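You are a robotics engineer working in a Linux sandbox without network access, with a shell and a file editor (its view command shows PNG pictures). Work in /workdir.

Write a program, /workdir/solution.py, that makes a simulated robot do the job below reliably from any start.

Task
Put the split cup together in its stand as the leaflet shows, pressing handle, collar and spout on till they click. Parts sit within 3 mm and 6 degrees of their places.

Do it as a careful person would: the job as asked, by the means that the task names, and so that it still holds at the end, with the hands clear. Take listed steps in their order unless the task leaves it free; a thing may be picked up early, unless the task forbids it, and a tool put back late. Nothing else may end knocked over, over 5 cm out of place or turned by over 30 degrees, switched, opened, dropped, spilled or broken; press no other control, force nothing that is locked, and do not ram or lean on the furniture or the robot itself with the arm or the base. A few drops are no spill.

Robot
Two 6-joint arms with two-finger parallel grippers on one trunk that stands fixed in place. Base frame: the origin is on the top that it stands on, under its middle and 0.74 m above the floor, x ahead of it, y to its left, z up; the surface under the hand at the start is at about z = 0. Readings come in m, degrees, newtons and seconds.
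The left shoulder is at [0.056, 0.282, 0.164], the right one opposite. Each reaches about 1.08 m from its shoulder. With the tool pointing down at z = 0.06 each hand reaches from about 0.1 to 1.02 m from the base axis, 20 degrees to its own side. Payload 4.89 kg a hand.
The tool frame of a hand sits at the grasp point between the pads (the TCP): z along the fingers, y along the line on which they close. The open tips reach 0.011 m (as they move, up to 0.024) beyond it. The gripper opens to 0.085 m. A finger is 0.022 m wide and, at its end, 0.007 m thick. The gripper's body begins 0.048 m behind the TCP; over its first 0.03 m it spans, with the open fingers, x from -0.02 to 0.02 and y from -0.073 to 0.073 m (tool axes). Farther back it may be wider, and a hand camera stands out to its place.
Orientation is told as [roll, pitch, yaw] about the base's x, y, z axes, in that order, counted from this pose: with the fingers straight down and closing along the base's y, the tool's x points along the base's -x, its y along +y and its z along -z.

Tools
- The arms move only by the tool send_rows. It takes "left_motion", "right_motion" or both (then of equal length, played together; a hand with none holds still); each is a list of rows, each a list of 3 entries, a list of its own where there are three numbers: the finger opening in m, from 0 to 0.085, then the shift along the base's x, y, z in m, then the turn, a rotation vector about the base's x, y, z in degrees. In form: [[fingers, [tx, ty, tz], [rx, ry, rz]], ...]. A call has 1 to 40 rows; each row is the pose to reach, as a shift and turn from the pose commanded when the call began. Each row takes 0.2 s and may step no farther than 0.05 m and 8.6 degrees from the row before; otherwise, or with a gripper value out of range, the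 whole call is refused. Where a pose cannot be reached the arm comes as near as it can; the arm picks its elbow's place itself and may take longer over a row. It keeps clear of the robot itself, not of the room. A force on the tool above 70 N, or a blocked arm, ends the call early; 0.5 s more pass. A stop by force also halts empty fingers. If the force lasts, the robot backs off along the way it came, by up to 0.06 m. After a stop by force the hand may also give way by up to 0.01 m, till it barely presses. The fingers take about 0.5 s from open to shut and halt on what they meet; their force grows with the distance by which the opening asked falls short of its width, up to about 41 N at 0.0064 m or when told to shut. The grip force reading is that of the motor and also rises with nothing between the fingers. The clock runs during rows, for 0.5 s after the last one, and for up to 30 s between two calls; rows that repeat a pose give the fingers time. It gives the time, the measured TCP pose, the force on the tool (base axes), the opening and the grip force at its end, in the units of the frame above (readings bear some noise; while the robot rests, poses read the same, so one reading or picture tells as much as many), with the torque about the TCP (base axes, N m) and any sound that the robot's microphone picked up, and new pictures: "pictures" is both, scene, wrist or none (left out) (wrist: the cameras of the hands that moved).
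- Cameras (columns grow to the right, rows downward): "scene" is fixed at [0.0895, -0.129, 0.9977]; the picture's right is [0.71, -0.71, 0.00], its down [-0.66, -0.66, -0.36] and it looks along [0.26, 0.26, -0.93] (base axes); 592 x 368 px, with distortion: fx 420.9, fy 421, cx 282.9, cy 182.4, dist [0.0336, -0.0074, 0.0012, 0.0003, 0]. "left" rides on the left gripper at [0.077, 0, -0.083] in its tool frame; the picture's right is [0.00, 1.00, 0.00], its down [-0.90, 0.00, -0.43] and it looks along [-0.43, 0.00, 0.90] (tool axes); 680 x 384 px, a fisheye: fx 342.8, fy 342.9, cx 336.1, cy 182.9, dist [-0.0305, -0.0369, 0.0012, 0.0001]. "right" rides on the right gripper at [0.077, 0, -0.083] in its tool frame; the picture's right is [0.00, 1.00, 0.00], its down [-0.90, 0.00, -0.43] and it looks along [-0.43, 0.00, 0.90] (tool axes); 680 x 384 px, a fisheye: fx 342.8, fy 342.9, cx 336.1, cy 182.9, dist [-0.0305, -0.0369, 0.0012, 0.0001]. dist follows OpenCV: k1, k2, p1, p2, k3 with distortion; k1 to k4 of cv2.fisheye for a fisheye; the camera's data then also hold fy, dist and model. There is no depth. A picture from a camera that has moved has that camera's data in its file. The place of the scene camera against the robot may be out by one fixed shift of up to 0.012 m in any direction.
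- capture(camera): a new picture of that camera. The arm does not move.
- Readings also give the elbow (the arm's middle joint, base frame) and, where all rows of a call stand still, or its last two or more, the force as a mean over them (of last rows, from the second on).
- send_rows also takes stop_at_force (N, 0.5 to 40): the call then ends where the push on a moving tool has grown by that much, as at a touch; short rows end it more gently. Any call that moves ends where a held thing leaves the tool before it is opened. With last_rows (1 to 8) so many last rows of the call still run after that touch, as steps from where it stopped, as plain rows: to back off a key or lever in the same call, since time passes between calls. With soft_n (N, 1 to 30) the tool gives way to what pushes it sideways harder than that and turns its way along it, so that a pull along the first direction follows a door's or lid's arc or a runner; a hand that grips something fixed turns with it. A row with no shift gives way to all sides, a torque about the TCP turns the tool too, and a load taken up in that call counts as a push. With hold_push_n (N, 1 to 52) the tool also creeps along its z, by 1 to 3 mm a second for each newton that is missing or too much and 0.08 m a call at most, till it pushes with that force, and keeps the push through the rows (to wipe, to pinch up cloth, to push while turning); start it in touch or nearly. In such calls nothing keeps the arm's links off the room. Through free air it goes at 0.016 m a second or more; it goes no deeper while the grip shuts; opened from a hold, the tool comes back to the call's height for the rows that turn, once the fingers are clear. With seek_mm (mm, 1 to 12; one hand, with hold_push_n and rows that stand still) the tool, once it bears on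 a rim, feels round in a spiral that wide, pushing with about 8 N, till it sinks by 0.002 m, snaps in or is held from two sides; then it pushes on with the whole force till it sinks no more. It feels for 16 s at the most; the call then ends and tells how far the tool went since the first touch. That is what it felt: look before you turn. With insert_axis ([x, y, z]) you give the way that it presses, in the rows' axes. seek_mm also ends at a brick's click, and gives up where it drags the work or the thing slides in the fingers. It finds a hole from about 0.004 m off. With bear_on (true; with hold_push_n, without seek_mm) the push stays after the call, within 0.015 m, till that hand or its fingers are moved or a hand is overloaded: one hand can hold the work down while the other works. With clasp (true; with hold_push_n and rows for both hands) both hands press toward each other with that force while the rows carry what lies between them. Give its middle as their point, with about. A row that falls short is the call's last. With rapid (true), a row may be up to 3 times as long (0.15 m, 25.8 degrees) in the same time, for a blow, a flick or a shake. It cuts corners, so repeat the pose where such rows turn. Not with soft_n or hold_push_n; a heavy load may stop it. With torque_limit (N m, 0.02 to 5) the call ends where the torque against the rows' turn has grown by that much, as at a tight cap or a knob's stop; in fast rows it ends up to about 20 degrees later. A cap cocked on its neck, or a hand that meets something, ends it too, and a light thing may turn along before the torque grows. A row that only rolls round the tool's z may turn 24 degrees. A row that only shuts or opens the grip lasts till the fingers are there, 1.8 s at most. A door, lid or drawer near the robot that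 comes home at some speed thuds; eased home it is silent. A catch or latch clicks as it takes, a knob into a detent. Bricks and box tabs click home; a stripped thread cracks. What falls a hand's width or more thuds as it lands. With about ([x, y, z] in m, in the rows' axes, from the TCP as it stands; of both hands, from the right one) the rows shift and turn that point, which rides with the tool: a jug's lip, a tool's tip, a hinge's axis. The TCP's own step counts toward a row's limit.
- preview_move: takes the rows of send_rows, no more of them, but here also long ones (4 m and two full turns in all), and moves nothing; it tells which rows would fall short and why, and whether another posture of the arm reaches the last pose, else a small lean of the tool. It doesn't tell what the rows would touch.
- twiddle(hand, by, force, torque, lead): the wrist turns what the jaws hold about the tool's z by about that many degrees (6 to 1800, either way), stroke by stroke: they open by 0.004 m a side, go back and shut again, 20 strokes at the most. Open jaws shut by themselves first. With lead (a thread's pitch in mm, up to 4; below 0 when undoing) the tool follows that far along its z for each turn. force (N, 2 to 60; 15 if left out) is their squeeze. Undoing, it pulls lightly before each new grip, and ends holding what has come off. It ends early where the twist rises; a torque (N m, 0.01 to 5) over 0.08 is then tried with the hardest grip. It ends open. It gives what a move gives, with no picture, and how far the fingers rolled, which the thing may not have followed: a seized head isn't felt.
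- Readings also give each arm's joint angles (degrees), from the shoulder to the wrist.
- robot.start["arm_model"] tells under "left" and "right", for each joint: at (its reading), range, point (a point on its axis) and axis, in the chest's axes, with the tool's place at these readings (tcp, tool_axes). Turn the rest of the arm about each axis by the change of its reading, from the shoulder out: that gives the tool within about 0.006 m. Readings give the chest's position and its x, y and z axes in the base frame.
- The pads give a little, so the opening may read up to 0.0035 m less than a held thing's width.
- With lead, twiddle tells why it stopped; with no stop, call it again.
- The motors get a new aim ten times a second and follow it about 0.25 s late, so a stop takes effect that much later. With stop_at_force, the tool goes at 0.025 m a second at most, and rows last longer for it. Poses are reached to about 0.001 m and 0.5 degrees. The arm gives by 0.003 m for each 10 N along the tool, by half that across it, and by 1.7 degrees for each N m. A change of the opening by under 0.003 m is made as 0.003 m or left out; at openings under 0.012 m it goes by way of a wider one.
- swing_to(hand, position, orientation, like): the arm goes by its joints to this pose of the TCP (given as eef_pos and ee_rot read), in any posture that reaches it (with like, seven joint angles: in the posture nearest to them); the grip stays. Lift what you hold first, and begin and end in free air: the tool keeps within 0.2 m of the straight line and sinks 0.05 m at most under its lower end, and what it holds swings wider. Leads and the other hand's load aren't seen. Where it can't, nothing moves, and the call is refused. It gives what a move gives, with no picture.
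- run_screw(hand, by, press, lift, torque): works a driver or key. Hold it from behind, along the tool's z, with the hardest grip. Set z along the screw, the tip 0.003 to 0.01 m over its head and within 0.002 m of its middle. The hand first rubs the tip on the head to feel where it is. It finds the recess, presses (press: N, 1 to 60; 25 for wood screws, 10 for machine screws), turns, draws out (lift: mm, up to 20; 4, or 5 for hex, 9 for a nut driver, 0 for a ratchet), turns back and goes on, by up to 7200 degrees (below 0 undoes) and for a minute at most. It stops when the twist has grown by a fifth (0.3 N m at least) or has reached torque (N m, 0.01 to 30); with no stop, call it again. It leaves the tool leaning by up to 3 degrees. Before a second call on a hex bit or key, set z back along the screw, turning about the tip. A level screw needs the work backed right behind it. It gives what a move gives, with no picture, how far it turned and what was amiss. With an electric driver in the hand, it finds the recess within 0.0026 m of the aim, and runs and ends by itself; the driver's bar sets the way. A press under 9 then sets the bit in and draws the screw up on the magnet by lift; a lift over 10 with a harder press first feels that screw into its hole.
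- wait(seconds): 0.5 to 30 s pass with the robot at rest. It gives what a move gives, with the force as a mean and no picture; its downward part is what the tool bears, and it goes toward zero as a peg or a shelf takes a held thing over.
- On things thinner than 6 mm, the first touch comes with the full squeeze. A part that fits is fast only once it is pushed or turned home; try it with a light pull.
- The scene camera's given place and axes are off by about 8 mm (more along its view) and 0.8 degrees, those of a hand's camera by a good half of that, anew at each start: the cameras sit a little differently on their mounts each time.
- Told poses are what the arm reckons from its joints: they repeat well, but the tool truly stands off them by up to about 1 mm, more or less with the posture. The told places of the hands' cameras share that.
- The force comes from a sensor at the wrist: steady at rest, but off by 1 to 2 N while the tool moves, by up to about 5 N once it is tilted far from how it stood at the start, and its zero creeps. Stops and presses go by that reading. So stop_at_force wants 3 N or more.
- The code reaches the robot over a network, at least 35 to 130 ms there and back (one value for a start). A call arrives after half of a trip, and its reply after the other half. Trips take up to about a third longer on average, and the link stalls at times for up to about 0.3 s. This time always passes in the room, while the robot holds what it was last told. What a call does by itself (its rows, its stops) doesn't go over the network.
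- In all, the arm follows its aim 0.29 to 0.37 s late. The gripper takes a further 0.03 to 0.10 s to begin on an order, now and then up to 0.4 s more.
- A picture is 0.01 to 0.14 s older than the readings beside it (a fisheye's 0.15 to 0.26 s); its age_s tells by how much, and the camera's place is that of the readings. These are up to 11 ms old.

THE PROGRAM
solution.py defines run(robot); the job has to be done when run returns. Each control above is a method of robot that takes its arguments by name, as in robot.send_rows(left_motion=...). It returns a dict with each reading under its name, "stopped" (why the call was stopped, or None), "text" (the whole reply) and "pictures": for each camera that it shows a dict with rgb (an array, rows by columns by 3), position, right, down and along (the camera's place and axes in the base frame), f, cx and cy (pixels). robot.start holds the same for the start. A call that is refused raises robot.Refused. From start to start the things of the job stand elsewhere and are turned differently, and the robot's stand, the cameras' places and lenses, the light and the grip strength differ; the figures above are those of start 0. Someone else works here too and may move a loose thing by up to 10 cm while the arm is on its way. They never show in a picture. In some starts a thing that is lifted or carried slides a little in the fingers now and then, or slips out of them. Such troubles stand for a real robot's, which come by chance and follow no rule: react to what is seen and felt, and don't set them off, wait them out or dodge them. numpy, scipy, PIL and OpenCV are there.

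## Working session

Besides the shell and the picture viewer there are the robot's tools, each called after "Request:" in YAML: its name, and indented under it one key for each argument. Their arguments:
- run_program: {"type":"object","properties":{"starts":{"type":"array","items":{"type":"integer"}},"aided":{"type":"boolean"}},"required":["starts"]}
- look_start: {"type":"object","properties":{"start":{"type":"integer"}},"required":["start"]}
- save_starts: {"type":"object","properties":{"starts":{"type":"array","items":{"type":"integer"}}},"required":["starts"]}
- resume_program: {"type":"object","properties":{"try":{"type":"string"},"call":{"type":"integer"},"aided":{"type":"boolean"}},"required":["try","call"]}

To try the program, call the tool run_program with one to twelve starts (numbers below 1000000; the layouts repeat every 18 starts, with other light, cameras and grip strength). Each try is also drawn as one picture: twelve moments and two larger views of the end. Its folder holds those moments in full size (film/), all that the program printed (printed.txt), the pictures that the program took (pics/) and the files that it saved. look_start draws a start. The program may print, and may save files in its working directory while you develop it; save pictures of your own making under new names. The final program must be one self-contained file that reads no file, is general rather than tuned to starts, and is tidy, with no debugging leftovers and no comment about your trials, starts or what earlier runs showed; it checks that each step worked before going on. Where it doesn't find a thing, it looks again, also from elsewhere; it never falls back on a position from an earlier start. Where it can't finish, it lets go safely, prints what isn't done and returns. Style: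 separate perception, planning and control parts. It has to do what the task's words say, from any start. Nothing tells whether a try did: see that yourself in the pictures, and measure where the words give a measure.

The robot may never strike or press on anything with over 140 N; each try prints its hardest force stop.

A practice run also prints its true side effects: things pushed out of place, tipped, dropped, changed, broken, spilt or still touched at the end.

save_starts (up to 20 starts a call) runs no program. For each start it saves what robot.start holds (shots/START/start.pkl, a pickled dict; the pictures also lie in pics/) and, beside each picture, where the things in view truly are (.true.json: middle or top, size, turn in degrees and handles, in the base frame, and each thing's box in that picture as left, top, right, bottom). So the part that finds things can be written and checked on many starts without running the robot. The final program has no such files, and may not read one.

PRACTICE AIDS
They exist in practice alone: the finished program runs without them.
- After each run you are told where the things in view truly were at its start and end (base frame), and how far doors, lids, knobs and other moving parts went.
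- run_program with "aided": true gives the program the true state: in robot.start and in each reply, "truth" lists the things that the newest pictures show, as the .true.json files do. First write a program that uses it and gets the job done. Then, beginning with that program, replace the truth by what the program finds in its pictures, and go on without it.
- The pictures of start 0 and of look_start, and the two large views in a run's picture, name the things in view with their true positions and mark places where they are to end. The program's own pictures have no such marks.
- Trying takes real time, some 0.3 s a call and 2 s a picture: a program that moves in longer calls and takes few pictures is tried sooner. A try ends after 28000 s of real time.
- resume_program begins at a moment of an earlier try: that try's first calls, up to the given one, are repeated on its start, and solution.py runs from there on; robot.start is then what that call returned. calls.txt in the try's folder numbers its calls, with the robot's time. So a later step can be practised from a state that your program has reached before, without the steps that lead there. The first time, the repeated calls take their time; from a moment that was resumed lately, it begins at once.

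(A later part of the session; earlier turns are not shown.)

```bash
cd /workdir && cat src/80_job.py
```

```text
# ======================================================================================
# The job
# ======================================================================================

NUDGES = [np.zeros(3)] + [reach * MM * radial(angle + 45 * ring) for ring, reach in enumerate((0.9, 1.6))
                          for angle in (90, 270, 0, 180)]
ATTEMPTS = 15


class Job:
    def __init__(self, robot):
        self.driver, self.scene = Driver(robot), Scene()
        self.cameras = {hand: Camera(robot.start["pictures"][hand], hand, self.driver.tool(hand)) for hand in HANDS}
        self.planner = Planner(self.driver, self.scene, self.cameras)
        self.to_do, self.unheard = list(LEAFLET), []
        self.grasp = self.taken_from = None
        self.just_fell, self.vain_looks = False, 0

    # ---- getting about ----

    def park(self, *hands):
        """Takes those of the hands that are empty out of the way, as far as they can get there."""
        for hand in hands + hands[:-1]:
            if not self.scene.load(hand):
                with contextlib.suppress(Mishap):
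                    self.driver.move(hand, self.planner.route(hand, self.planner.refuges[hand][0]) or [])

    def travel(self, hand, *postures):
        """Takes the arm to the first posture, with the other arm out of the way of all of them."""
        legs = None if any(joints is None for joints in postures) else self.planner.trip(hand, *postures)
        if legs is None:
            raise NoWay(f"there is no clear way for the {hand} arm")
        for mover, route in legs:
            self.driver.move(mover, route)

    def travel_to(self, hand, *tools):
        self.travel(hand, *map(self.driver.arms[hand].solve, tools))

    # ---- looking ----

    def look(self, *hands, balance=False):
        pictures = self.driver.pictures(hands)
        tools, gaps = ({hand: read(hand) for hand in HANDS} for read in (self.driver.tool, self.driver.gap))
        for hand, rgb in zip(hands, pictures) if balance else ():
            self.cameras[hand].balance(rgb)
        return [View(self.cameras[hand], rgb, tools, gaps) for hand, rgb in zip(hands, pictures)]

    def open_wide(self, hand):
        if self.driver.opening[hand] < WIDE:
            self.driver.fingers(hand, WIDE)

    def look_from(self, hand, target, azimuth, slant, distance, **options):
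        """A list with the picture from there, or an empty one if the hand can't get there."""
        try:
            self.travel(hand, self.planner.lookout(hand, target, azimuth, slant, distance))
        except Mishap:
            return []
        self.open_wide(hand)
        return self.look(hand, **options)

    def look_over(self, place):
        """Pictures of a place from above and from two sides, about at right angles."""
        views, azimuths = [], []
        for slant, distance in ((0, 0.36), (35, 0.3), (35, 0.3)):
            for hand, azimuth in self.planner.bearings(place):
                if all(50 < abs(wrap(azimuth - earlier)) < 130 for earlier in azimuths):
                    seen = self.look_from(hand, place, azimuth, slant, distance)
                    if seen:
                        views, azimuths = views + seen, [azimuth] * (slant > 0)
                        break
        return views

    def watch(self, hand, tools, shape, pose):
        """Brings the hand's camera to where it sees a part that the other hand works on."""
        postures = self.planner.watching(hand, tools, self.driver.gap(OTHER[hand]), shape, pose)
        for joints in postures[3 * self.vain_looks:] + postures[:3 * self.vain_looks]:
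            route = self.planner.route(hand, joints)
            if route is not None:
                self.driver.move(hand, route)
                return self.open_wide(hand)

    def survey(self):
        """Finds the stand, calibrates both cameras on it, and finds the parts."""
        sides = ((1, "left"), (-1, "right"))
        for x, y in ((0.31, 0.22), (0.36, 0.08), (0.45, 0.3), (0.22, 0.1)):
            views = [view for side, hand in sides
                     for view in self.look_from(hand, np.array([x, side * y, 0]), 0, 0, 0.42, balance=True)]
            found = [search("stand", [view], [], self.scene.inside) for view in views]
            stand = max(filter(None, found), key=lambda body: body.support, default=None)
            if stand is not None:
                break
        else:
            raise Stuck("the stand is not to be seen")
        self.scene.anchor(stand)
        for side, hand in sides:
            for azimuth, slant, distance in ((90, 20, 0.3), (160, -5, 0.3), (45, 42, 0.27)):
                tries = (self.look_from(hand, stand.middle + side * 0.04 * Y, side * (swing - azimuth), slant, distance)
                         for swing in (0, -15, 15, -30, 30))
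                views += next(filter(None, tries), [])
            self.park(hand)
        calibrate(views, stand, self.scene.inside)
        self.scene.anchor(stand)
        for kind in KIT:
            self.scene.find(kind, views)

    def locate(self, step):
        """The loose part for this step. If one is missing, looks where it last was, then all over the table."""
        scene, spot = self.scene, self.scene.last_seen * [1, 1, 0]
        grid = carry(scene.stand.pose, [(x, y, 0) for y in (0, -0.2, 0.12) for x in (-0.22, 0.22, 0, -0.4, 0.4)])
        places = [spot, *sorted(grid, key=lambda place: np.linalg.norm(place - spot))]
        hints = [raised(self.seats(step)[0], height) for height in np.arange(0, step.entry + MM, 7 * MM)]
        while step.kind in scene.missing():
            if not places:
                raise Stuck(f"no {step.kind} is to be seen")
            self.park(*HANDS)
            scene.find(step.kind, self.look_over(places.pop(0)), mislaid=True, hints=hints)
        return [part for part in scene.loose if part.kind == step.kind][-1]

    # ---- taking hold ----

    def seats(self, step):
        return [self.scene.mate(step.mate).pose @ seat for seat in step.seats]

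    def held_pose(self):
        return self.driver.tool(self.scene.held.hand) @ self.scene.held.pose

    def close_on(self, part, hand, grasp):
        """Goes in from the standoff and grips the part."""
        driver, tool = self.driver, part.pose @ grasp.pose
        driver.move(hand, [backed_off(tool, 40 * MM), backed_off(tool, 28 * MM)], 10 * MM)
        met = driver.feel(hand, (tool - driver.aim[hand])[:3, 3], 8)
        if not met or apart(driver.tool(hand), tool)[0] < 2.5 * MM:
            driver.grip(hand)
            if driver.holds(hand) and -4.5 * MM < driver.gap(hand) - grasp.width < 3 * MM:
                return
            driver.fingers(hand, grasp.opening)
        driver.back_off(hand)
        raise Mishap(f"the fingers did not get hold of the {part.kind}")

    def reach_for(self, part, ways):
        """Takes a hand to the standoff of the first of these grasps that it can get to. A tried grasp is less liked."""
        for hand, grasp in ways:
            self.planner.spurned[hand, grasp] += 0.5
            self.driver.opening[hand] = grasp.opening
            with contextlib.suppress(NoWay):
                self.travel_to(hand, backed_off(part.pose @ grasp.pose), part.pose @ grasp.pose)
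                return hand, grasp
        raise NoWay(f"there is no way to take the {part.kind}")

    def approach(self, part, ways):
        """Reaches for a part at rest and makes sure of its pose from close by."""
        hand, grasp = self.reach_for(part, ways)
        if not self.scene.track(part, *self.look(hand)):
            raise Mishap(f"the {part.kind} is not seen where it was")
        return hand, grasp

    def drag(self, part):
        """Draws a part to a freer place, with the fingertips on top of it."""
        driver, ways = self.driver, self.planner.ways_to_drag(part)
        hand, touch = self.approach(part, ways)
        tool = part.pose @ touch.pose
        driver.move(hand, [backed_off(tool, 30 * MM), tool], 8 * MM)
        if driver.feel(hand, -10 * MM * Z, 4, 2 * MM):
            driver.wipe(hand, ways[hand, touch], 5)
            part.pose = moved(part.pose, ways[hand, touch])
        driver.back_off(hand)

    def pick(self, step, part):
        """Grips the part and lifts it. One that can't be taken as it lies is dragged out for the next attempt."""
        driver, scene = self.driver, self.scene
        try:
            hand, grasp = self.approach(part, self.planner.ways_to_pick(part, step, self.seats(step)))
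            self.close_on(part, hand, grasp)
        except NoWay:
            self.drag(part)
            raise Mishap(f"the {part.kind} had to be dragged clear first") from None
        finally:
            scene.forget(part, part.middle)
        self.planner.spurned.clear()
        scene.held, self.grasp, self.taken_from = Body(part.kind, inverse(grasp.pose), hand), grasp, part.pose
        driver.clicked = False
        if driver.feel(hand, LIFT * Z, 35):
            self.let_go()
            raise Mishap(f"the {part.kind} does not come free")

    def gauge_held(self, mate=None, afresh=False):
        """Measures how the part lies in the fingers. If that is far from what was planned for, the plan is void."""
        scene, views = self.scene, self.look(*HANDS)
        held, before = scene.held, scene.held.pose
        if not self.driver.holds(held.hand):
            raise Mishap("the part slipped out of the fingers")
        if not (scene.gauge_held(views, mate, afresh) or not afresh and scene.gauge_held(views, mate, True)):
            held.pose, self.vain_looks = before, (self.vain_looks + 1) % 3
            if not self.vain_looks:
                self.set_down()
            raise Mishap(f"the {held.kind} can't be made out in the hand")
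        self.grasp, self.vain_looks = replace(self.grasp, pose=inverse(held.pose)), 0
        if apart(before, held.pose)[1] > 10:
            raise Mishap(f"the {held.kind} has turned in the fingers")

    def hand_over(self, step):
        """Passes the held part to the other hand, which takes it by where it can be fitted."""
        driver, scene = self.driver, self.scene
        giver, taker, kind = scene.held.hand, OTHER[scene.held.hand], scene.held.kind
        plans = self.planner.handovers(giver, self.grasp, step, self.seats(step), scene.bodies())
        for plan in itertools.islice(plans, 4):
            with contextlib.suppress(NoWay):
                self.travel_to(giver, plan.pose @ self.grasp.pose)
                self.reach_for(Body(kind, self.held_pose()), [(taker, plan.grasp)])
                break
        else:
            self.set_down(elsewhere=True)
            raise Mishap(f"there is no way to pass the {kind} to the other hand")
        self.gauge_held(afresh=True)
        part = Body(kind, self.held_pose())
        scene.track(part, *self.look(taker))
        self.close_on(part, taker, plan.grasp)
        scene.held = Body(kind, inverse(plan.grasp.pose), taker)
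        driver.fingers(giver, self.grasp.opening)
        self.grasp = plan.grasp
        driver.back_off(giver)
        self.park(giver)

    def let_go(self):
        """Opens the fingers and draws back."""
        held = self.scene.held
        self.scene.forget(held, carry(self.held_pose(), held.shape.middle))
        self.driver.fingers(held.hand, self.grasp.opening)
        self.driver.back_off(held.hand)

    def set_down(self, elsewhere=False):
        """Sets the held part down where it was taken from or on a free spot."""
        held, bodies = self.scene.held, self.scene.bodies()
        spots = [spot for pose in (self.taken_from, self.held_pose())
                 for spot in self.planner.free_spots(held.kind, pose)]
        for pose in [*spots, self.taken_from] if elsewhere else [self.taken_from, *spots]:
            if self.planner.can_grasp(held.hand, self.grasp, pose, bodies):
                with contextlib.suppress(NoWay):
                    self.travel_to(held.hand, raised(pose @ self.grasp.pose, LIFT), pose @ self.grasp.pose)
                    break
        self.driver.feel(held.hand, -self.driver.tool(held.hand)[2, 3] * Z, 4)
        self.scene.fallen.add(held.kind)
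        self.let_go()

    # ---- fitting ----

    def line_up(self, step, seat, nudge, afresh):
        """Brings the held part in line with its seat, just over what takes it. Returns the seat as now seen."""
        driver, held = self.driver, self.scene.held
        for _ in range(4):
            self.gauge_held(self.scene.mate(step.mate), afresh)
            pose, afresh = self.held_pose(), False
            seat = nearest_seat(step, self.seats(step), pose)
            distance, angle = apart(raised(seat, step.entry + HOVER), pose)
            if distance < 1.5 * MM and angle < 1:
                break
            approach = [raised(seat, step.entry + HOVER + rise) @ inverse(held.pose) for rise in (3 * MM, 0)]
            driver.move(held.hand, approach, 5 * MM)
        ready = raised(seat @ pose_of(nudge), step.entry + 3 * MM) @ inverse(held.pose)
        driver.trim(held.hand, ready, carry(inverse(ready), raised(seat, step.entry)[:3, 3]))
        return seat

    def lower(self, step, seat):
        """Feels the held part down, and round about where it catches. Returns whether it got in."""
        driver, hand = self.driver, self.scene.held.hand

        def height():
            return off_seat(step, seat, self.held_pose())[0]

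        if not driver.feel(hand, -min(10 * MM, height() - step.let_go) * Z, 6, 1.5 * MM):
            driver.feel(hand, -(height() - step.let_go + 2 * MM * (not step.let_go)) * Z, 6, 3 * MM)
        sinking = not step.let_go
        while sinking and height() > step.deep_enough:
            sinking = driver.seek(hand) > 1.5 * MM
        return height() <= step.deep_enough and driver.holds(hand)

    def insert(self, step, seat):
        """Puts the held part into its seat, trying round about if it catches on the way in."""
        driver, held, hover = self.driver, self.scene.held, step.entry + HOVER
        over, inside = (raised(seat, height) @ inverse(held.pose) for height in (hover + 9 * MM, step.let_go))
        self.travel_to(held.hand, over, inside)
        self.watch(OTHER[held.hand], [over, inside, backed_off(over)], held.shape, raised(seat, hover))
        for k, nudge in enumerate(NUDGES):
            seat = self.line_up(step, seat, nudge, afresh=k == 0)
            if self.lower(step, seat):
                return
            height = off_seat(step, seat, self.held_pose())[0]
            driver.move(held.hand, [raised(driver.aim[held.hand], hover - height)], 5 * MM)
        raise Mishap(f"the {held.kind} does not go in")

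    def press(self, part, forces):
        """Pushes the part down with the fingertips, ever harder, till it clicks. Returns whether it is felt home."""
        driver, choice = self.driver, self.planner.choose_press(part)
        if choice is None:
            return False
        hand, press = choice
        tool, home, driver.opening[hand] = part.pose @ press.pose, part.seat @ press.pose, press.opening
        self.travel_to(hand, backed_off(tool, 30 * MM), tool)
        driver.move(hand, [backed_off(tool, 15 * MM)], 10 * MM)
        met = driver.feel(hand, (home - driver.aim[hand])[:3, 3] - 3 * MM * Z, 5, 2 * MM)
        for force in forces:
            if met and not driver.clicked:
                driver.push(hand, force)
        height = (driver.tool(hand) - home)[2, 3]
        driver.back_off(hand)
        return met and height < 2 * MM

    def seen_home(self, step, part):
        """Looks, if need be from more sides, whether a part that was let go sits in its seat."""
        scene = self.scene
        found = scene.gauge_placed(part, self.look(*HANDS)) or scene.gauge_placed(part, self.look_over(part.middle))
        home = found is not None and is_in(step, [part.seat], found.pose, 2.5 * MM)
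        part.pose = found.pose if home else part.pose
        return home

    def settle(self, step, part):
        """Sees to it that a part that lies in or over its seat goes right home: by ear, by sight or else by touch."""
        for _ in range(2):
            if step.clicks and not self.driver.clicked:
                self.press(part, (20, 35, 50))
        if not self.seen_home(step, part):
            if not (step.clicks and self.driver.clicked or self.press(part, (10,))):
                raise Mishap(f"the {step.kind} does not go home")
            part.pose = part.seat
        if step.clicks and not self.driver.clicked:
            self.unheard.append(step.kind)

    def bring_in(self, step):
        """Brings the held part into its seat, by way of the other hand if need be, and lets go. Returns its pose."""
        scene = self.scene
        for _ in range(2):
            seats = self.planner.seats_for(scene.held.hand, self.grasp, step, self.seats(step), self.held_pose())
            for seat in itertools.islice(seats, 3):
                with contextlib.suppress(NoWay):
                    self.insert(step, seat)
                    pose = self.held_pose()
                    self.let_go()
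                    return pose
            self.hand_over(step)
        raise Mishap(f"there is no way to bring the {step.kind} to its place")

    def fit_part(self, step):
        """Carries the step on from where it stands."""
        scene = self.scene
        if scene.held is None:
            part, just_fell, self.just_fell = self.locate(step), self.just_fell, False
            if is_in(step, self.seats(step), part.pose, step.deep_enough if just_fell else 2.5 * MM):
                scene.forget(part, part.middle)
            else:
                self.pick(step, part)
        pose = self.bring_in(step) if scene.held else part.pose
        seat = self.seats(step)[0]
        part = Body(step.kind, raised(seat, max(0, off_seat(step, seat, pose)[0])))
        part.seat = seat
        scene.fitted.append(part)
        try:
            self.settle(step, part)
        except Mishap:
            scene.forget(part, part.middle)
            raise

    def take_stock(self):
        """After a mishap: notes a part that has fallen, and takes the empty hands out of the way."""
        held = self.scene.held
        self.driver.rest()
        if held and not self.driver.holds(held.hand):
            self.scene.forget(held, carry(self.held_pose(), held.shape.middle))
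            self.scene.fallen.add(held.kind)
            self.just_fell = True
            self.driver.fingers(held.hand, self.grasp.opening)
        self.park(*HANDS)

    def work(self):
        self.survey()
        while self.to_do:
            for _ in range(ATTEMPTS):
                try:
                    self.fit_part(self.to_do[0])
                    break
                except Mishap as mishap:
                    print(f"Trying again, as {mishap}.")
                    self.take_stock()
            else:
                raise Stuck(f"the {self.to_do[0].kind} could not be fitted")
            self.to_do.pop(0)

    def finish(self):
        """Lets go safely and takes the hands clear."""
        with contextlib.suppress(Mishap):
            self.take_stock()
            if self.scene.held:
                self.set_down()
        self.park(*HANDS)


def run(robot):
    job = Job(robot)
    try:
        job.work()
    except (Mishap, Stuck) as trouble:
        print(f"Stopped, as {trouble}.")
    except (ArithmeticError, LookupError, ValueError) as error:
        print(f"Stopped, as a calculation failed: {error!r}.")
    job.finish()
    if job.unheard:
        print("In place, but not heard to click: " + ", ".join(job.unheard))
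    print("Not fitted: " + ", ".join(step.kind for step in job.to_do) if job.to_do else "The cup is put together.")
```

```bash
cd /workdir && cat dev/m.py; echo ------; cat dev/lib.py; echo ------; cat dev/reg.py; ls /tmp/r61 runs | tail -40
```

```text
exec(open('/workdir/dev/lib.py').read())
np.set_printoptions(precision=2,linewidth=200)
rec,cams,V=load('/tmp/r61')
for k,r in rec:
    if k=='gauge_held' and r['args'][0][0][1] in (165,):
        vs=[V[a[1]] for a in r['args'][0]]; sc=scene_at(r); mate=sc.mate('cup'); mate.seat=sc.stand.pose
        sc.gauge_held(vs,mate)
        for e in fit(vs,[sc.held.expect(None)],sc.in_sight(sc.held),(2,)):
            P=e.body.shape.points[e.index]; T=np.abs(e.body.shape.tangents[e.index]).argmax(1); key=[(int(t),*[int(round(p[a]*1e3)) for a in range(3) if a!=t]) for p,t in zip(P,T)]
            for kk in sorted(set(key)):
                m=np.array([q==kk for q in key])
                if m.sum()>4:
                    s=[sample(e.view.rgb,(e.found[m]+d*e.across[m])[None])[0].mean(0) for d in (-2,2)]
                    print(e.view.name,kk,m.sum(),'w %.2f misfit %.2f'%(np.median(e.weight[m]),np.median(e.misfit()[m])),e.colours[:,m][:,0],s[0].round(),s[1].round(),'like',[round(float(likeness(x,'orange')),2) for x in s])
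print({h:c.gain for h,c in cams.items()})
------
import glob, json, os, pickle, re
_src=''.join(open(f).read() for f in sorted(glob.glob('/workdir/src/[0-8]*.py')))
exec(compile(_src,'sol','exec'))
np.set_printoptions(precision=4,suppress=True,linewidth=170)
def pic(path):
    c=json.load(open(path.replace('.png','.json'))); c['rgb']=cv2.imread(path)[:,:,::-1].copy(); return c
_a=np.radians(25.5)
CAM=pose_of([0.077,0,-0.083],np.column_stack([[0,1,0],[-np.cos(_a),0,-np.sin(_a)],[-np.sin(_a),0,np.cos(_a)]]))
def rawview(run,n,mount,side='left',gap=0.085):
    p=pic(glob.glob(f'/workdir/runs/{run:03d}_*/pics/{n:03d}_{side}.png')[0])
    told=pose_of(p['position'],np.column_stack([p[k] for k in('right','down','along')]))
    v=View(p,side,mount,{side:told@inverse(CAM)},{side:gap}); v.name=f'{run}/{n}'; return v
def overlay(view,traces,scale=3,pad=25,crop=True,gain=1.0,extra=()):
    im=np.clip(view.rgb[:,:,::-1]*gain,0,255).astype(np.uint8); im=cv2.resize(im,None,fx=scale,fy=scale,interpolation=cv2.INTER_CUBIC); P=[]
    def dot(p,c): cv2.circle(im,tuple(np.round((p+0.5)*scale-0.5).astype(int).tolist()),1,c,-1)
    for e in traces:
        if e.view is not view: continue
        px=view.camera.pixels(e.local()); m=e.misfit(); P.append(px)
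        for p,mm,w in zip(px,m,e.weight): dot(p,(0,255,0) if abs(mm)<0.6 and w>0.12 else (0,220,255) if abs(mm)<1.1 and w>0.12 else (0,0,255))
    for pts in extra:
        for p in view.pixels(pts): dot(p,(255,0,255))
    if crop and P:
        P=np.vstack(P); a=np.maximum((P.min(0)-pad)*scale,0).astype(int); b=((P.max(0)+pad)*scale).astype(int); im=im[a[1]:b[1],a[0]:b[0]].copy()
    cv2.putText(im,getattr(view,'name',''),(3,14),0,0.5,(255,255,0),1)
    return im
def show(ims,width=1800,out='/workdir/dev/sheet.png'):
    rows=[[]]
    for i in ims:
        if rows[-1] and sum(j.shape[1]+3 for j in rows[-1])+i.shape[1]>width: rows.append([])
        rows[-1].append(i)
    R=[]
    for r in rows:
        H=max(i.shape[0] for i in r); R.append(np.hstack([cv2.copyMakeBorder(i,0,H-i.shape[0]+3,0,3,cv2.BORDER_CONSTANT) for i in r]))
    W=max(r.shape[1] for r in R); cv2.imwrite(out,np.vstack([cv2.copyMakeBorder(r,0,0,0,W-r.shape[1],cv2.BORDER_CONSTANT) for r in R]))
def fmt(p):
    return f"[{p[0,3]*1e3:.2f} {p[1,3]*1e3:.2f} {p[2,3]*1e3:.2f}] rpy {np.round(Rotation.from_matrix(p[:3,:3]).as_euler('xyz',degrees=True),2)}"
def fit_dims(make,dims,views,body,bodies,others=(),rounds=3,sig=2.0):
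    """make(dims dict)->Shape. Joint fit of dims and free poses by finite differences."""
    from scipy.optimize import least_squares
    keys=list(dims); d0=np.array([dims[k] for k in keys],float); d=d0.copy()
    for it in range(rounds):
        body.shape=make(dict(zip(keys,d)))
        tr=fit(views,bodies,others,FINE if it==0 else SETTLED)
        if it==0: tr=fit(views,bodies,others,(4,))
        base=body.shape; J=[]
        mine=[e for e in tr if e.body is body]
        r0=np.concatenate([e.misfit() for e in mine]); w=np.concatenate([e.weight for e in mine])
        for k in range(len(keys)):
            dd=d.copy(); dd[k]+=1e-4; s=make(dict(zip(keys,dd)))
            if s.points.shape!=base.points.shape or np.abs(s.points-base.points).max()>1e-5:
                dd[k]-=2e-4; s=make(dict(zip(keys,dd)))
            body.shape=s; J.append((np.concatenate([e.misfit() for e in mine])-r0)/(dd[k]-d[k]))
        body.shape=base; p0=body.pose.copy()
        for k in range(6):
            t=np.zeros(6); t[k]=1e-6; body.pose=p0@twist_pose(t); J.append((np.concatenate([e.misfit() for e in mine])-r0)/1e-6)
        body.pose=p0; J=np.array(J).T
        st=block_diag(np.eye(len(keys))/sig**2,body.stiffness); off=np.r_[d-d0,pose_twist(inverse(body.prior)@body.pose)]; x=np.zeros(J.shape[1])
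        for tol in (2,1.2,0.8,0.8):
            ww=w/(1+((r0+J@x)/tol)**2)**2; N=J.T@(J*ww[:,None])+st; x=np.linalg.solve(N,-J.T@(ww*r0)-st@off)
        d=d+x[:len(keys)]; body.pose=p0@twist_pose(x[len(keys):])
    body.shape=make(dict(zip(keys,d))); tr=fit(views,bodies,others,(2,2)); sd=np.sqrt(np.diag(np.linalg.inv(N)))
    print(body.kind,fmt(body.pose),'support %.2f'%body.support); print('  ',', '.join(f'{k}={v:.2f}({s:.2f})' for k,v,s in zip(keys,d,sd)))
    return tr
def Tool(r,s): return pose_of(r[s+'_eef_pos'],Rotation.from_euler('xyz',r[s+'_ee_rot'],degrees=True).as_matrix()@np.diag([-1,1,-1]))
def logviews(d):
    log=dict(pickle.load(open(d+'/log.pkl','rb'))); st=log['start']; V={}
    cams={s:Camera(st['pictures'][s],s,Tool(st,s)) for s in('left','right')}
    if 'over1' in log: cams['left'].balance(log['over1']['pictures']['left']['rgb']); cams['right'].balance(log['over2']['pictures']['right']['rgb'])
    for k,r in log.items():
        for s,p in r['pictures'].items():
            if s=='scene': continue
            v=View(cams[s],p['rgb'],{h:Tool(r,h) for h in cams},{h:r[h+'_finger_gap'] for h in cams}); v.name=k+s[0]; V[v.name]=v
    return log,cams,V
TRUE={'cup':'split cup','handle':'cup handle','collar':'cup collar','spout':'cup spout','lid':'dust lid','stand':'cup stand'}
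def truth_err(b,T):
    c=[t for t in T if t['name']==TRUE.get(b.kind,b.kind)]
    if not c: return 'no truth'
    t=min(c,key=lambda t:np.linalg.norm(t['centre']-b.middle)); e=(b.middle-t['centre'])/MM
    return '%5.1f %5.1f %5.1f yaw %6.1f tilt %4.1f/%d'%(*e,wrap(heading(b.pose[:3,0])-t['yaw']),angle_between(b.pose[:3,2],Z),t['tilt'])
def load(d):
    """returns rec, cams, views by number"""
    rec=pickle.load(open(d+'/rec.pkl','rb')); st=rec[0][1]
    cams={s:Camera(st['pictures'][s],s,Tool(st,s)) for s in('left','right')}
    last=[r[1] for r in rec if 'mounts' in r[1]]; V={}
    for k,r in rec:
        if k=='view' and not np.any(cams[r['hand']].gain!=1): cams[r['hand']].balance(cv2.imdecode(r['jpg'],1))
    if last:
        for h in cams: cams[h].pose=last[-1]['mounts'][h]; cams[h].gain=last[-1]['gains'][h]
    for k,r in rec:
        if k=='view':
            v=View(cams[r['hand']],cv2.imdecode(r['jpg'],1),r['tools'],r['gaps']); v.name='v%d%s'%(r['n'],r['hand'][0]); v.n=r['n']; v.truth=r['truth']; V[r['n']]=v
    return rec,cams,V
def scene_at(r):
    sc=Scene(); sc.anchor(Body(*r['stand'])); sc.loose=[Body(*b) for b in r['loose']]; sc.fitted=[Body(*b) for b in r['fitted']]; sc.held=r['held'] and Body(*r['held']); return sc
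def plain(v,scale=1.0): return overlay(v,[],scale,crop=False)
def job_at(d,r,rec=None):
    rec=rec or pickle.load(open(d+'/rec.pkl','rb'))
    class R: start=rec[0][1]
    J=Job(R); sc=scene_at(r); J.scene=J.planner.scene=sc; J.cup=next((b for b in sc.fitted if b.kind=='cup'),None)
    for h in J.cameras: J.cameras[h].pose=r['mounts'][h]
    return J
------
# regression of recorded perception calls: python3 dev/reg.py NAMES glob...
exec(open('/workdir/dev/lib.py').read())
import sys
from multiprocessing import Pool
def one(d):
    rec,cams,V=load(d); out=[]; n=0
    for k,r in rec:
        if k=='gauge_placed': n+=1
        if d[-2:] in('49','54') and n>6: break
        if k not in sys.argv[1].split(','): continue
        sc=scene_at(r); a=r['args']
        if k=='gauge_placed':
            part=sc.fitted[-1]; views=[V[x[1]] for x in a[1]]; step=LEAFLET[min(len(sc.fitted)-1,9)]
            part.seat=sc.mate(step.mate).pose@step.seats[0]; f=sc.gauge_placed(part,views); ok=f is not None; old=part; f=f or part; f.seat=part.seat; part=f; pose=part.pose
            extra=(agreement(views,part,sc.in_sight(old)).get(part.shape.colour,0),is_in(step,[part.seat],part.pose,2.5*MM))
        elif k=='track':
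            part=min(sc.loose,key=lambda b:apart(b.pose,a[0][1][1])[0],default=None)
            if part is None or apart(part.pose,a[0][1][1])[0]>1e-6: continue
            part.views=[V[i] for i in a[0][2]]; views=[V[a[1][1]]]; ok=sc.track(part,views[0]); pose=part.pose; extra=(agreement(views,part,sc.in_sight(part)).get(part.shape.colour,0),True)
        else:
            views=[V[x[1]] for x in a[0]]; mate=None if a[1] is None else sc.mate(a[1][1][0])
            if mate is not None: mate.seat=mate.pose.copy()
            ok=sc.gauge_held(views,mate,a[2]); part=sc.held; pose=part.seen_in(views[0]); extra=(1,True)
        T=[t for v in views for t in v.truth if t['name']==TRUE.get(part.kind,part.kind)]; m=carry(pose,part.shape.middle)
        e=min([(m-t['centre'])/MM for t in T],key=np.linalg.norm,default=np.zeros(3))
        out.append((k,part.kind,d[5:],views[0].n,bool(ok),part.support,part.evidence,*extra,e))
    return out
D=sorted(sum((glob.glob(g) for g in sys.argv[2:]),[]))
with Pool(2) as p: O=sum(p.map(one,D,1),[])
for key in sorted({o[:2] for o in O}):
    G=[o for o in O if o[:2]==key]; ok=[o for o in G if o[4]]; E=np.array([o[-1] for o in ok])
    print('%-13s %-15s n=%3d ok=%3d home=%3d sup min %.2f med %.2f ev min %3d agree min %.2f'%(*key,len(G),len(ok),sum(o[8] for o in G),min(o[5] for o in G),np.median([o[5] for o in G]),min(o[6] for o in G),min(o[7] for o in G)),'bias',E.mean(0).round(1),'sd',E.std(0).round(1),'max',np.abs(E).max(0).round(1),[o[2:4] for o in G if not(o[4] and o[8])][:4])
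014_start43
014_start44
014_start45
014_start46
014_start47
014_start48
015_start43
016_start43
017_start46
018_start37
018_start40
018_start41
019_start42
019_start44
019_start47
019_start49
019_start50
019_start51
019_start52
019_start53
019_start54
020_start55
020_start56
020_start57
021_start58
021_start59
021_start60
022_start108
022_start109
022_start110
022_start111
022_start112
022_start113
022_start114
022_start115
022_start116
023_start113
024_start61
024_start62
024_start63
```

```bash
cd /workdir && cat dev/tail.py; echo -----; cat dev/stress.py; echo ----; cat dev/st.py; cat dev/sub.py; cat dev/emu2.sh
```

```text
# ---------------- development logging (not part of the final program) ----------------
import warnings; warnings.simplefilter('ignore', UserWarning)
import pickle as _pk, time as _tm, traceback as _tb
np.set_printoptions(precision=2, suppress=True, linewidth=170)
_LOG = []
_REC = []
def _say(*a):
    _LOG.append(' '.join(str(x) for x in a))
def _fmt(p):
    return f"[{p[0,3]*1e3:.1f} {p[1,3]*1e3:.1f} {p[2,3]*1e3:.1f}] rpy {np.round(Rotation.from_matrix(p[:3,:3]).as_euler('xyz',degrees=True),1)}"
_TRUE = {'cup': 'split cup', 'handle': 'cup handle', 'collar': 'cup collar', 'spout': 'cup spout', 'lid': 'dust lid', 'stand': 'cup stand'}
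class _Spy:
    def __init__(s, r):
        s.r = r; s.n = 0; s.truth = []
    def __getattr__(s, k):
        v = getattr(s.r, k)
        if k in ('start', 'Refused'): return v
        def call(**kw):
            out = v(**kw); s.n += 1
            if out.get('truth'): s.truth = out['truth']
            if k == 'send_rows':
                h = 'left' if 'left_motion' in kw else 'right'; rows = kw[h + '_motion']
                known = ('time_s', 'left', 'right', 'chest', 'stopped')
                extra = [l for l in out['text'].split('\n') if l and not l.startswith(('time_s', 'left_', 'right_', 'chest', 'left joints', 'right joints'))]
                _say(f"  #{s.n} t={out['time_s']} {h[0]} n={len(rows)} g={rows[-1][0]*1e3:.0f} d={np.round(np.array(rows[-1][1])*1e3,1)} r={np.linalg.norm(rows[-1][2]):.0f}",
                     {a: b for a, b in kw.items() if 'motion' not in a} or '', '->', np.round(np.array(out[h + '_eef_pos']) * 1e3, 1), 'F', out[h + '_ft_force'],
                     f"gap {out[h+'_finger_gap']*1e3:.1f}/{out[h+'_grasp_force']}", ' | '.join(extra).replace('the force on the tool changed by as much as was asked', 'TOUCH').split('; the commanded')[0] + ''.join(' HEARD' + l[5:] for l in extra[1:] if l.startswith('heard')))
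            elif k == 'wait':
                extra = [l for l in out['text'].split('\n') if l and not l.startswith(('time_s', 'left_', 'right_', 'chest', 'left joints', 'right joints'))]
                if extra: _say(f'  #{s.n} wait', extra)
            return out
        return call
def _terr(kind, pose):
    c = [t for t in _SPY.truth if t['name'] == _TRUE.get(kind, kind)]
    if not c or kind == 'stand': return ''
    m = carry(pose, SHAPES[kind].middle); t = min(c, key=lambda t: np.linalg.norm(t['centre'] - m))
    return 'vs truth %s tilt %s' % (np.round((m - t['centre']) / MM, 1), t['tilt'])
def _wrap(cls, name, after=None, before=None):
    f = getattr(cls, name)
    def g(self, *a, **k):
        if before: before(self, *a, **k)
        t0 = _tm.process_time(); r = f(self, *a, **k)
        if after: after(self, r, _tm.process_time() - t0, *a, **k)
        return r
    setattr(cls, name, g)
def _state(b): return (b.kind, b.pose.copy(), b.hand)
_vinit = View.__init__
def _vi(self, camera, rgb, tools, gaps):
    _vinit(self, camera, rgb, tools, gaps); self.n = len([r for r in _REC if r[0] == 'view'])
    _REC.append(('view', dict(n=self.n, call=_SPY.n, hand=camera.hand, jpg=cv2.imencode('.png', np.asarray(rgb, np.uint8))[1], tools=tools, gaps=gaps, truth=_SPY.truth)))
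View.__init__ = _vi
def _snap(name):
    def before(sc, *a, **k):
        def enc(x):
            if isinstance(x, View): return ('V', x.n)
            if isinstance(x, Body): return ('B', _state(x), [v.n for v in x.views])
            if isinstance(x, (list, tuple)): return [enc(y) for y in x]
            return x if isinstance(x, (str, float, int, np.ndarray, type(None))) else None
        _REC.append((name, dict(args=enc(a), stand=sc.stand and _state(sc.stand), loose=[_state(b) for b in sc.loose], fitted=[_state(b) for b in sc.fitted],
                                held=sc.held and _state(sc.held), mounts={h: c.pose.copy() for h, c in _JOB.cameras.items()}, gains={h: c.gain for h, c in _JOB.cameras.items()})))
    return before
def _b(b, pose=None): return f"{b.kind} {_fmt(b.pose)} sup {b.support:.2f} ev {b.evidence} {_terr(b.kind, b.pose if pose is None else pose)}"
_wrap(Scene, 'find', lambda s, r, t, kind, v, **k: _say(f'FIND v{[x.n for x in v]} {t:.1f}s', kind, [_b(b) for b in s.loose if not b.__dict__.get('said') and not b.__dict__.update(said=1)]), _snap('find'))
_wrap(Scene, 'track', lambda s, r, t, p, v: _say(f'TRACK v{v.n}', r, _b(p)), _snap('track'))
_wrap(Scene, 'gauge_held', lambda s, r, t, v, *a: _say(f'HELD v{[x.n for x in v]}', r, _b(s.held, v[0].tools[s.held.hand] @ s.held.pose), 'at', _fmt(v[0].tools[s.held.hand] @ s.held.pose), 'mate', a and a[0] and _fmt(a[0].pose) + ' %.2f' % a[0].support, f'{t:.1f}s'), _snap('gauge_held'))
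_wrap(Scene, 'gauge_placed', lambda s, r, t, p, v, *a: _say(f'PLACED v{[x.n for x in v]}', r is not None, r and _b(r)), _snap('gauge_placed'))
_wrap(Scene, 'anchor', lambda s, r, t, st: _say('STAND', _b(st), {h: pose_twist(inverse(c.prior) @ c.pose) / np.repeat([DEG, MM], 3) for h, c in _JOB.cameras.items() if c.prior is not None}))
_wrap(Job, 'reach_for', lambda s, r, t, p, *a: _say(f'PLAN {p.kind} {t:.1f}s', r and (r[0], 'grasp', _fmt(r[1].pose), 'w', round(r[1].width*1e3,1), 'lean %.0f' % lean_of(p.pose @ r[1].pose))), lambda s, p, *a: _snap('plan')(s.scene, p))
_wrap(Job, 'insert', None, lambda s, step, seat: _say('SEAT', _fmt(seat) + ' lean %.0f' % lean_of(seat @ s.grasp.pose)))
_wrap(Job, 'lower', lambda s, r, t, step, seat: _say('LOWER', step.kind, r, 'height %.1f' % ((s.held_pose() - seat)[2, 3] * 1e3)))
_wrap(Job, 'press', lambda s, r, t, p, f: _say('PRESS', p.kind, f, r))
_wrap(Job, 'hand_over', None, lambda s, *a: _say('HANDOVER'))
_wrap(Planner, 'watching', lambda s, r, t, *a: _say(f'WATCH {t:.1f}s', len(r), r[:1]))
_wrap(Planner, 'route', lambda s, r, t, *a: (r is None and t > 0.1 or t > 2.5) and _say(f'ROUTE {t:.1f}s', r is not None, a, 'from', s.driver.joints(a[0])))
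_jinit = Job.__init__
def _ji(self, robot):
    global _JOB
    _JOB = self; _jinit(self, robot)
Job.__init__ = _ji
_minit = Mishap.__init__
Mishap.__init__ = lambda self, *a: (_minit(self, *a), _say('MISHAP', *a))[0]
_run = run
def run(robot):
    global _SPY
    _SPY = _Spy(robot)
    _REC.append(('start', {k: v for k, v in robot.start.items()}))
    try:
        _run(_SPY)
    except Exception:
        _say(_tb.format_exc()); print(_tb.format_exc()[-700:])
    finally:
        open('log.txt', 'w').write('\n'.join(_LOG) + '\n'); _pk.dump(_REC, open('rec.pkl', 'wb'))
-----

# ---- dev only: many staged drops and some forced drags ----
import os, re, builtins
_RNG = _LEFT = None; _STATE = dict(inserting=False, dropped=False, n=0)
ATTEMPTS = 30
def print(*a):
    if str(a[0]).startswith('Trying'): _say('AGAIN', str(a[0])[17:])
    else: builtins.print(*a)
def _init():
    global _RNG, _LEFT
    if _RNG is None:
        _RNG = np.random.default_rng(int(re.search(r'start(\d+)', os.getcwd()).group(1)))
        _LEFT = {id(s): 3 if 'divider' in s.kind else 1 if s.kind == 'cup' else 2 for s in LEAFLET}
_move = Driver.move
def _m(d, hand, path, *a):
    _init(); job = _JOB; held = job.scene.held
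    if held and held.hand == hand and len(path) > 6 and _STATE['inserting'] and job.to_do and _LEFT[id(job.to_do[0])]:
        _LEFT[id(job.to_do[0])] -= 1; _STATE['n'] += 1; _STATE['dropped'] = True
        _move(d, hand, path[:int(len(path) * _RNG.uniform(0.1, 0.95)) + 1], *a)
        _say('DROP', _STATE['n'], held.kind, _fmt(job.held_pose()))
        d.opening[hand] = min(d.gap(hand) + 0.012, WIDE); d.send(hand, 3 * [d.aim[hand]])
        d.gripping.discard(hand); raise Mishap('staged')
    return _move(d, hand, path, *a)
Driver.move = _m
_insert = Job.insert
def _i(s, *a):
    _STATE['inserting'] = True
    try: return _insert(s, *a)
    finally: _STATE['inserting'] = False
Job.insert = _i
_ways = Planner.ways_to_pick
def _w(s, part, *a):
    dropped, _STATE['dropped'] = _STATE['dropped'], False
    if dropped and _RNG.random() < FORCE_DRAG and part.middle[2] < 0.04: _say('FORCED DRAG'); return iter(())
    return _ways(s, part, *a)
Planner.ways_to_pick = _w
FORCE_DRAG = 0.25
----
# digest of stress runs: python3 dev/st.py runs/024_*
import sys,re
for d in sys.argv[1:]:
    L=open(d+'/log.txt').read().split('\n'); out=[]; cur=None
    for l in L:
        if l.startswith('DROP'): cur=[' '.join(l.split('[')[0].split()[1:]).replace(' divider','')+':']; out.append(cur)
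        elif cur is None: continue
        elif l.startswith('FIND'):
            m=re.search(r"\[([-\d.]+) ([-\d.]+) ([-\d.]+)\] rpy.*sup ([\d.]+).*truth \[(.*)\] tilt (\d+)",l)
            if m:
                e=max(abs(float(x)) for x in m.group(5).split()); cur.append('(%.0f,%.0f t%s%s)'%(float(m.group(1)),float(m.group(2)),m.group(6),' ERR%.0f'%e if e>2.5 else ''))
            else: cur.append('nofind' if l.endswith('[]') else 'found?')
        elif l.startswith('PLAN'): cur.append('w'+re.search(r"'w', (?:np.float64.)?([\d.]+)",l).group(1).replace('.0',''))
        elif l.startswith('AGAIN') and 'staged' not in l: cur.append('!'+('drag' if 'dragged' in l else 'nohold' if 'get hold' in l else 'slip' if 'slipped' in l else l[6:].strip()))
        elif l.startswith('FORCED'): cur.append('F')
        elif re.match('LOWER .*True',l): cur.append('IN'); cur=[ '   ']; out.append(cur)
        elif l.startswith('Traceback'): cur.append('CRASH')
    out=[' '.join(c) for c in out if not c[0].isspace() or any('!' in x for x in c)]
    odd=[o for o in out if re.search('!|ERR|nofind|CRASH|found',o)]
    print('==',d,len([o for o in out if o[0]!=' ']),'drops,',len(odd),'notable'); print('\n'.join(o[:420] for o in odd))
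def sub(f, old, new):
    p='/workdir/src/'+f; s=open(p).read(); assert s.count(old)==1,(f,old,s.count(old)); open(p,'w').write(s.replace(old,new))
#!/bin/bash
# dev/emu2.sh MODE first last
m=$(( ($2+$3)/2 )); cd /workdir
OMP_NUM_THREADS=1 python3 dev/emu.py $1 $2 $m > /tmp/a.txt 2>&1 & OMP_NUM_THREADS=1 python3 dev/emu.py $1 $m $3 > /tmp/b.txt 2>&1; wait; cat /tmp/a.txt /tmp/b.txt | cut -c1-${W:-330}
```

```bash
cd /workdir && export OMP_NUM_THREADS=1 && cp -r src dev/src_backup_024 && time python3 dev/reg.py gauge_placed,track,gauge_held 'runs/018_*' 'runs/019_*' > /tmp/reg_before.txt; cat /tmp/reg_before.txt | cut -c1-220
```

```text
gauge_held    collar          n= 20 ok= 20 home= 20 sup min 0.57 med 0.66 ev min 249 agree min 1.00 bias [ 0.1  0.5 -0.1] sd [0.4 0.4 0.4] max [0.7 1.6 0.9] []
gauge_held    cup             n= 24 ok= 24 home= 24 sup min 0.60 med 0.71 ev min 362 agree min 1.00 bias [0.5 0.1 0.4] sd [0.4 0.4 0.3] max [1.2 1.  1. ] []
gauge_held    handle          n= 28 ok= 28 home= 28 sup min 0.59 med 0.73 ev min  74 agree min 1.00 bias [ 0.1 -0.3  0.4] sd [0.7 0.6 0.5] max [1.5 1.4 1.4] []
gauge_held    lid             n= 20 ok= 20 home= 20 sup min 0.61 med 0.70 ev min 151 agree min 1.00 bias [ 0.1  0.7 -0.5] sd [0.4 0.4 0.4] max [0.9 1.6 1.2] []
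gauge_held    long divider    n= 24 ok= 24 home= 24 sup min 0.61 med 0.72 ev min 117 agree min 1.00 bias [ 0.  -0.2  0.4] sd [0.4 0.6 0.3] max [1.2 1.5 1.1] []
gauge_held    medium divider  n= 49 ok= 49 home= 49 sup min 0.48 med 0.67 ev min 107 agree min 1.00 bias [ 0.1 -0.1  0.5] sd [0.4 0.5 0.4] max [1.  1.1 1.4] []
gauge_held    short divider   n=236 ok=235 home=236 sup min 0.35 med 0.53 ev min  70 agree min 1.00 bias [ 1.4 -1.   0.7] sd [1.6 1.5 1.1] max [5.2 4.6 6.2] [('019_start54', 87)]
gauge_held    spout           n= 20 ok= 20 home= 20 sup min 0.66 med 0.73 ev min 186 agree min 1.00 bias [ 0.7  0.6 -0.3] sd [0.3 0.4 0.4] max [1.3 1.3 1.2] []
gauge_placed  collar          n= 10 ok= 10 home= 10 sup min 0.57 med 0.60 ev min 315 agree min 0.90 bias [ 0.1  0.5 -0.3] sd [0.3 0.5 0.2] max [0.6 1.3 0.7] []
gauge_placed  cup             n= 12 ok= 12 home= 12 sup min 0.62 med 0.69 ev min 419 agree min 0.59 bias [0.4 0.1 0.3] sd [0.4 0.4 0.2] max [1.1 1.  0.6] []
gauge_placed  handle          n= 10 ok= 10 home= 10 sup min 0.76 med 0.81 ev min  70 agree min 0.95 bias [ 0.5 -0.2  0.1] sd [0.5 0.3 0.4] max [1.4 0.6 0.8] []
gauge_placed  lid             n= 10 ok= 10 home= 10 sup min 0.71 med 0.76 ev min 253 agree min 0.98 bias [ 0.3  0.4 -0.2] sd [0.5 0.4 0.4] max [1.2 1.1 0.7] []
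gauge_placed  long divider    n= 12 ok= 12 home= 12 sup min 0.42 med 0.53 ev min  55 agree min 0.93 bias [ 0.5 -0.1 -1. ] sd [0.5 1.  0.4] max [1.  1.9 1.7] []
gauge_placed  medium divider  n= 24 ok= 24 home= 24 sup min 0.38 med 0.56 ev min  47 agree min 0.79 bias [ 0.4 -0.  -0.9] sd [0.5 0.8 0.5] max [1.5 1.9 2.5] []
gauge_placed  short divider   n= 24 ok= 24 home= 24 sup min 0.35 med 0.45 ev min  35 agree min 0.75 bias [ 0.3 -0.3 -0.7] sd [0.6 0.9 0.6] max [1.5 2.2 1.8] []
gauge_placed  spout           n= 10 ok= 10 home= 10 sup min 0.80 med 0.82 ev min 234 agree min 0.97 bias [ 0.3  0.8 -1. ] sd [0.3 0.5 0.2] max [0.8 1.4 1.3] []
track         collar          n= 11 ok= 11 home= 11 sup min 0.81 med 0.85 ev min 695 agree min 0.95 bias [-0.   1.  -0.5] sd [0.4 0.4 0.3] max [0.7 1.5 1. ] []
track         cup             n= 12 ok= 12 home= 12 sup min 0.54 med 0.70 ev min 476 agree min 0.50 bias [0.1 0.6 0.3] sd [0.7 0.6 0.4] max [1.1 1.4 1. ] []
track         handle          n= 13 ok= 12 home= 13 sup min 0.00 med 0.87 ev min   0 agree min 0.00 bias [0.  0.2 0.1] sd [0.6 0.7 0.4] max [1.1 1.3 0.6] [('019_start51', 59)]
track         lid             n= 10 ok= 10 home= 10 sup min 0.78 med 0.82 ev min 454 agree min 0.97 bias [ 0.4  0.8 -0.3] sd [0.3 0.3 0.3] max [1.2 1.3 1.2] []
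track         long divider    n= 12 ok= 12 home= 12 sup min 0.77 med 0.82 ev min 317 agree min 0.99 bias [ 0.6 -0.7 -0.8] sd [0.5 0.5 0.7] max [1.2 1.5 2.2] []
track         medium divider  n= 24 ok= 24 home= 24 sup min 0.82 med 0.90 ev min 276 agree min 0.98 bias [ 0.7 -0.6 -0.3] sd [0.5 0.4 0.4] max [1.6 1.5 1.4] []
track         short divider   n= 25 ok= 25 home= 25 sup min 0.69 med 0.85 ev min 289 agree min 0.93 bias [ 0.4 -0.9 -0.1] sd [0.6 0.8 0.8] max [1.5 3.1 2.1] []
track         spout           n= 10 ok= 10 home= 10 sup min 0.65 med 0.73 ev min 332 agree min 1.00 bias [0.3 1.  0.1] sd [0.3 0.3 0.4] max [1.  1.7 0.8] []
real	6m36.082s
user	11m23.128s
sys	0m2.614s
```

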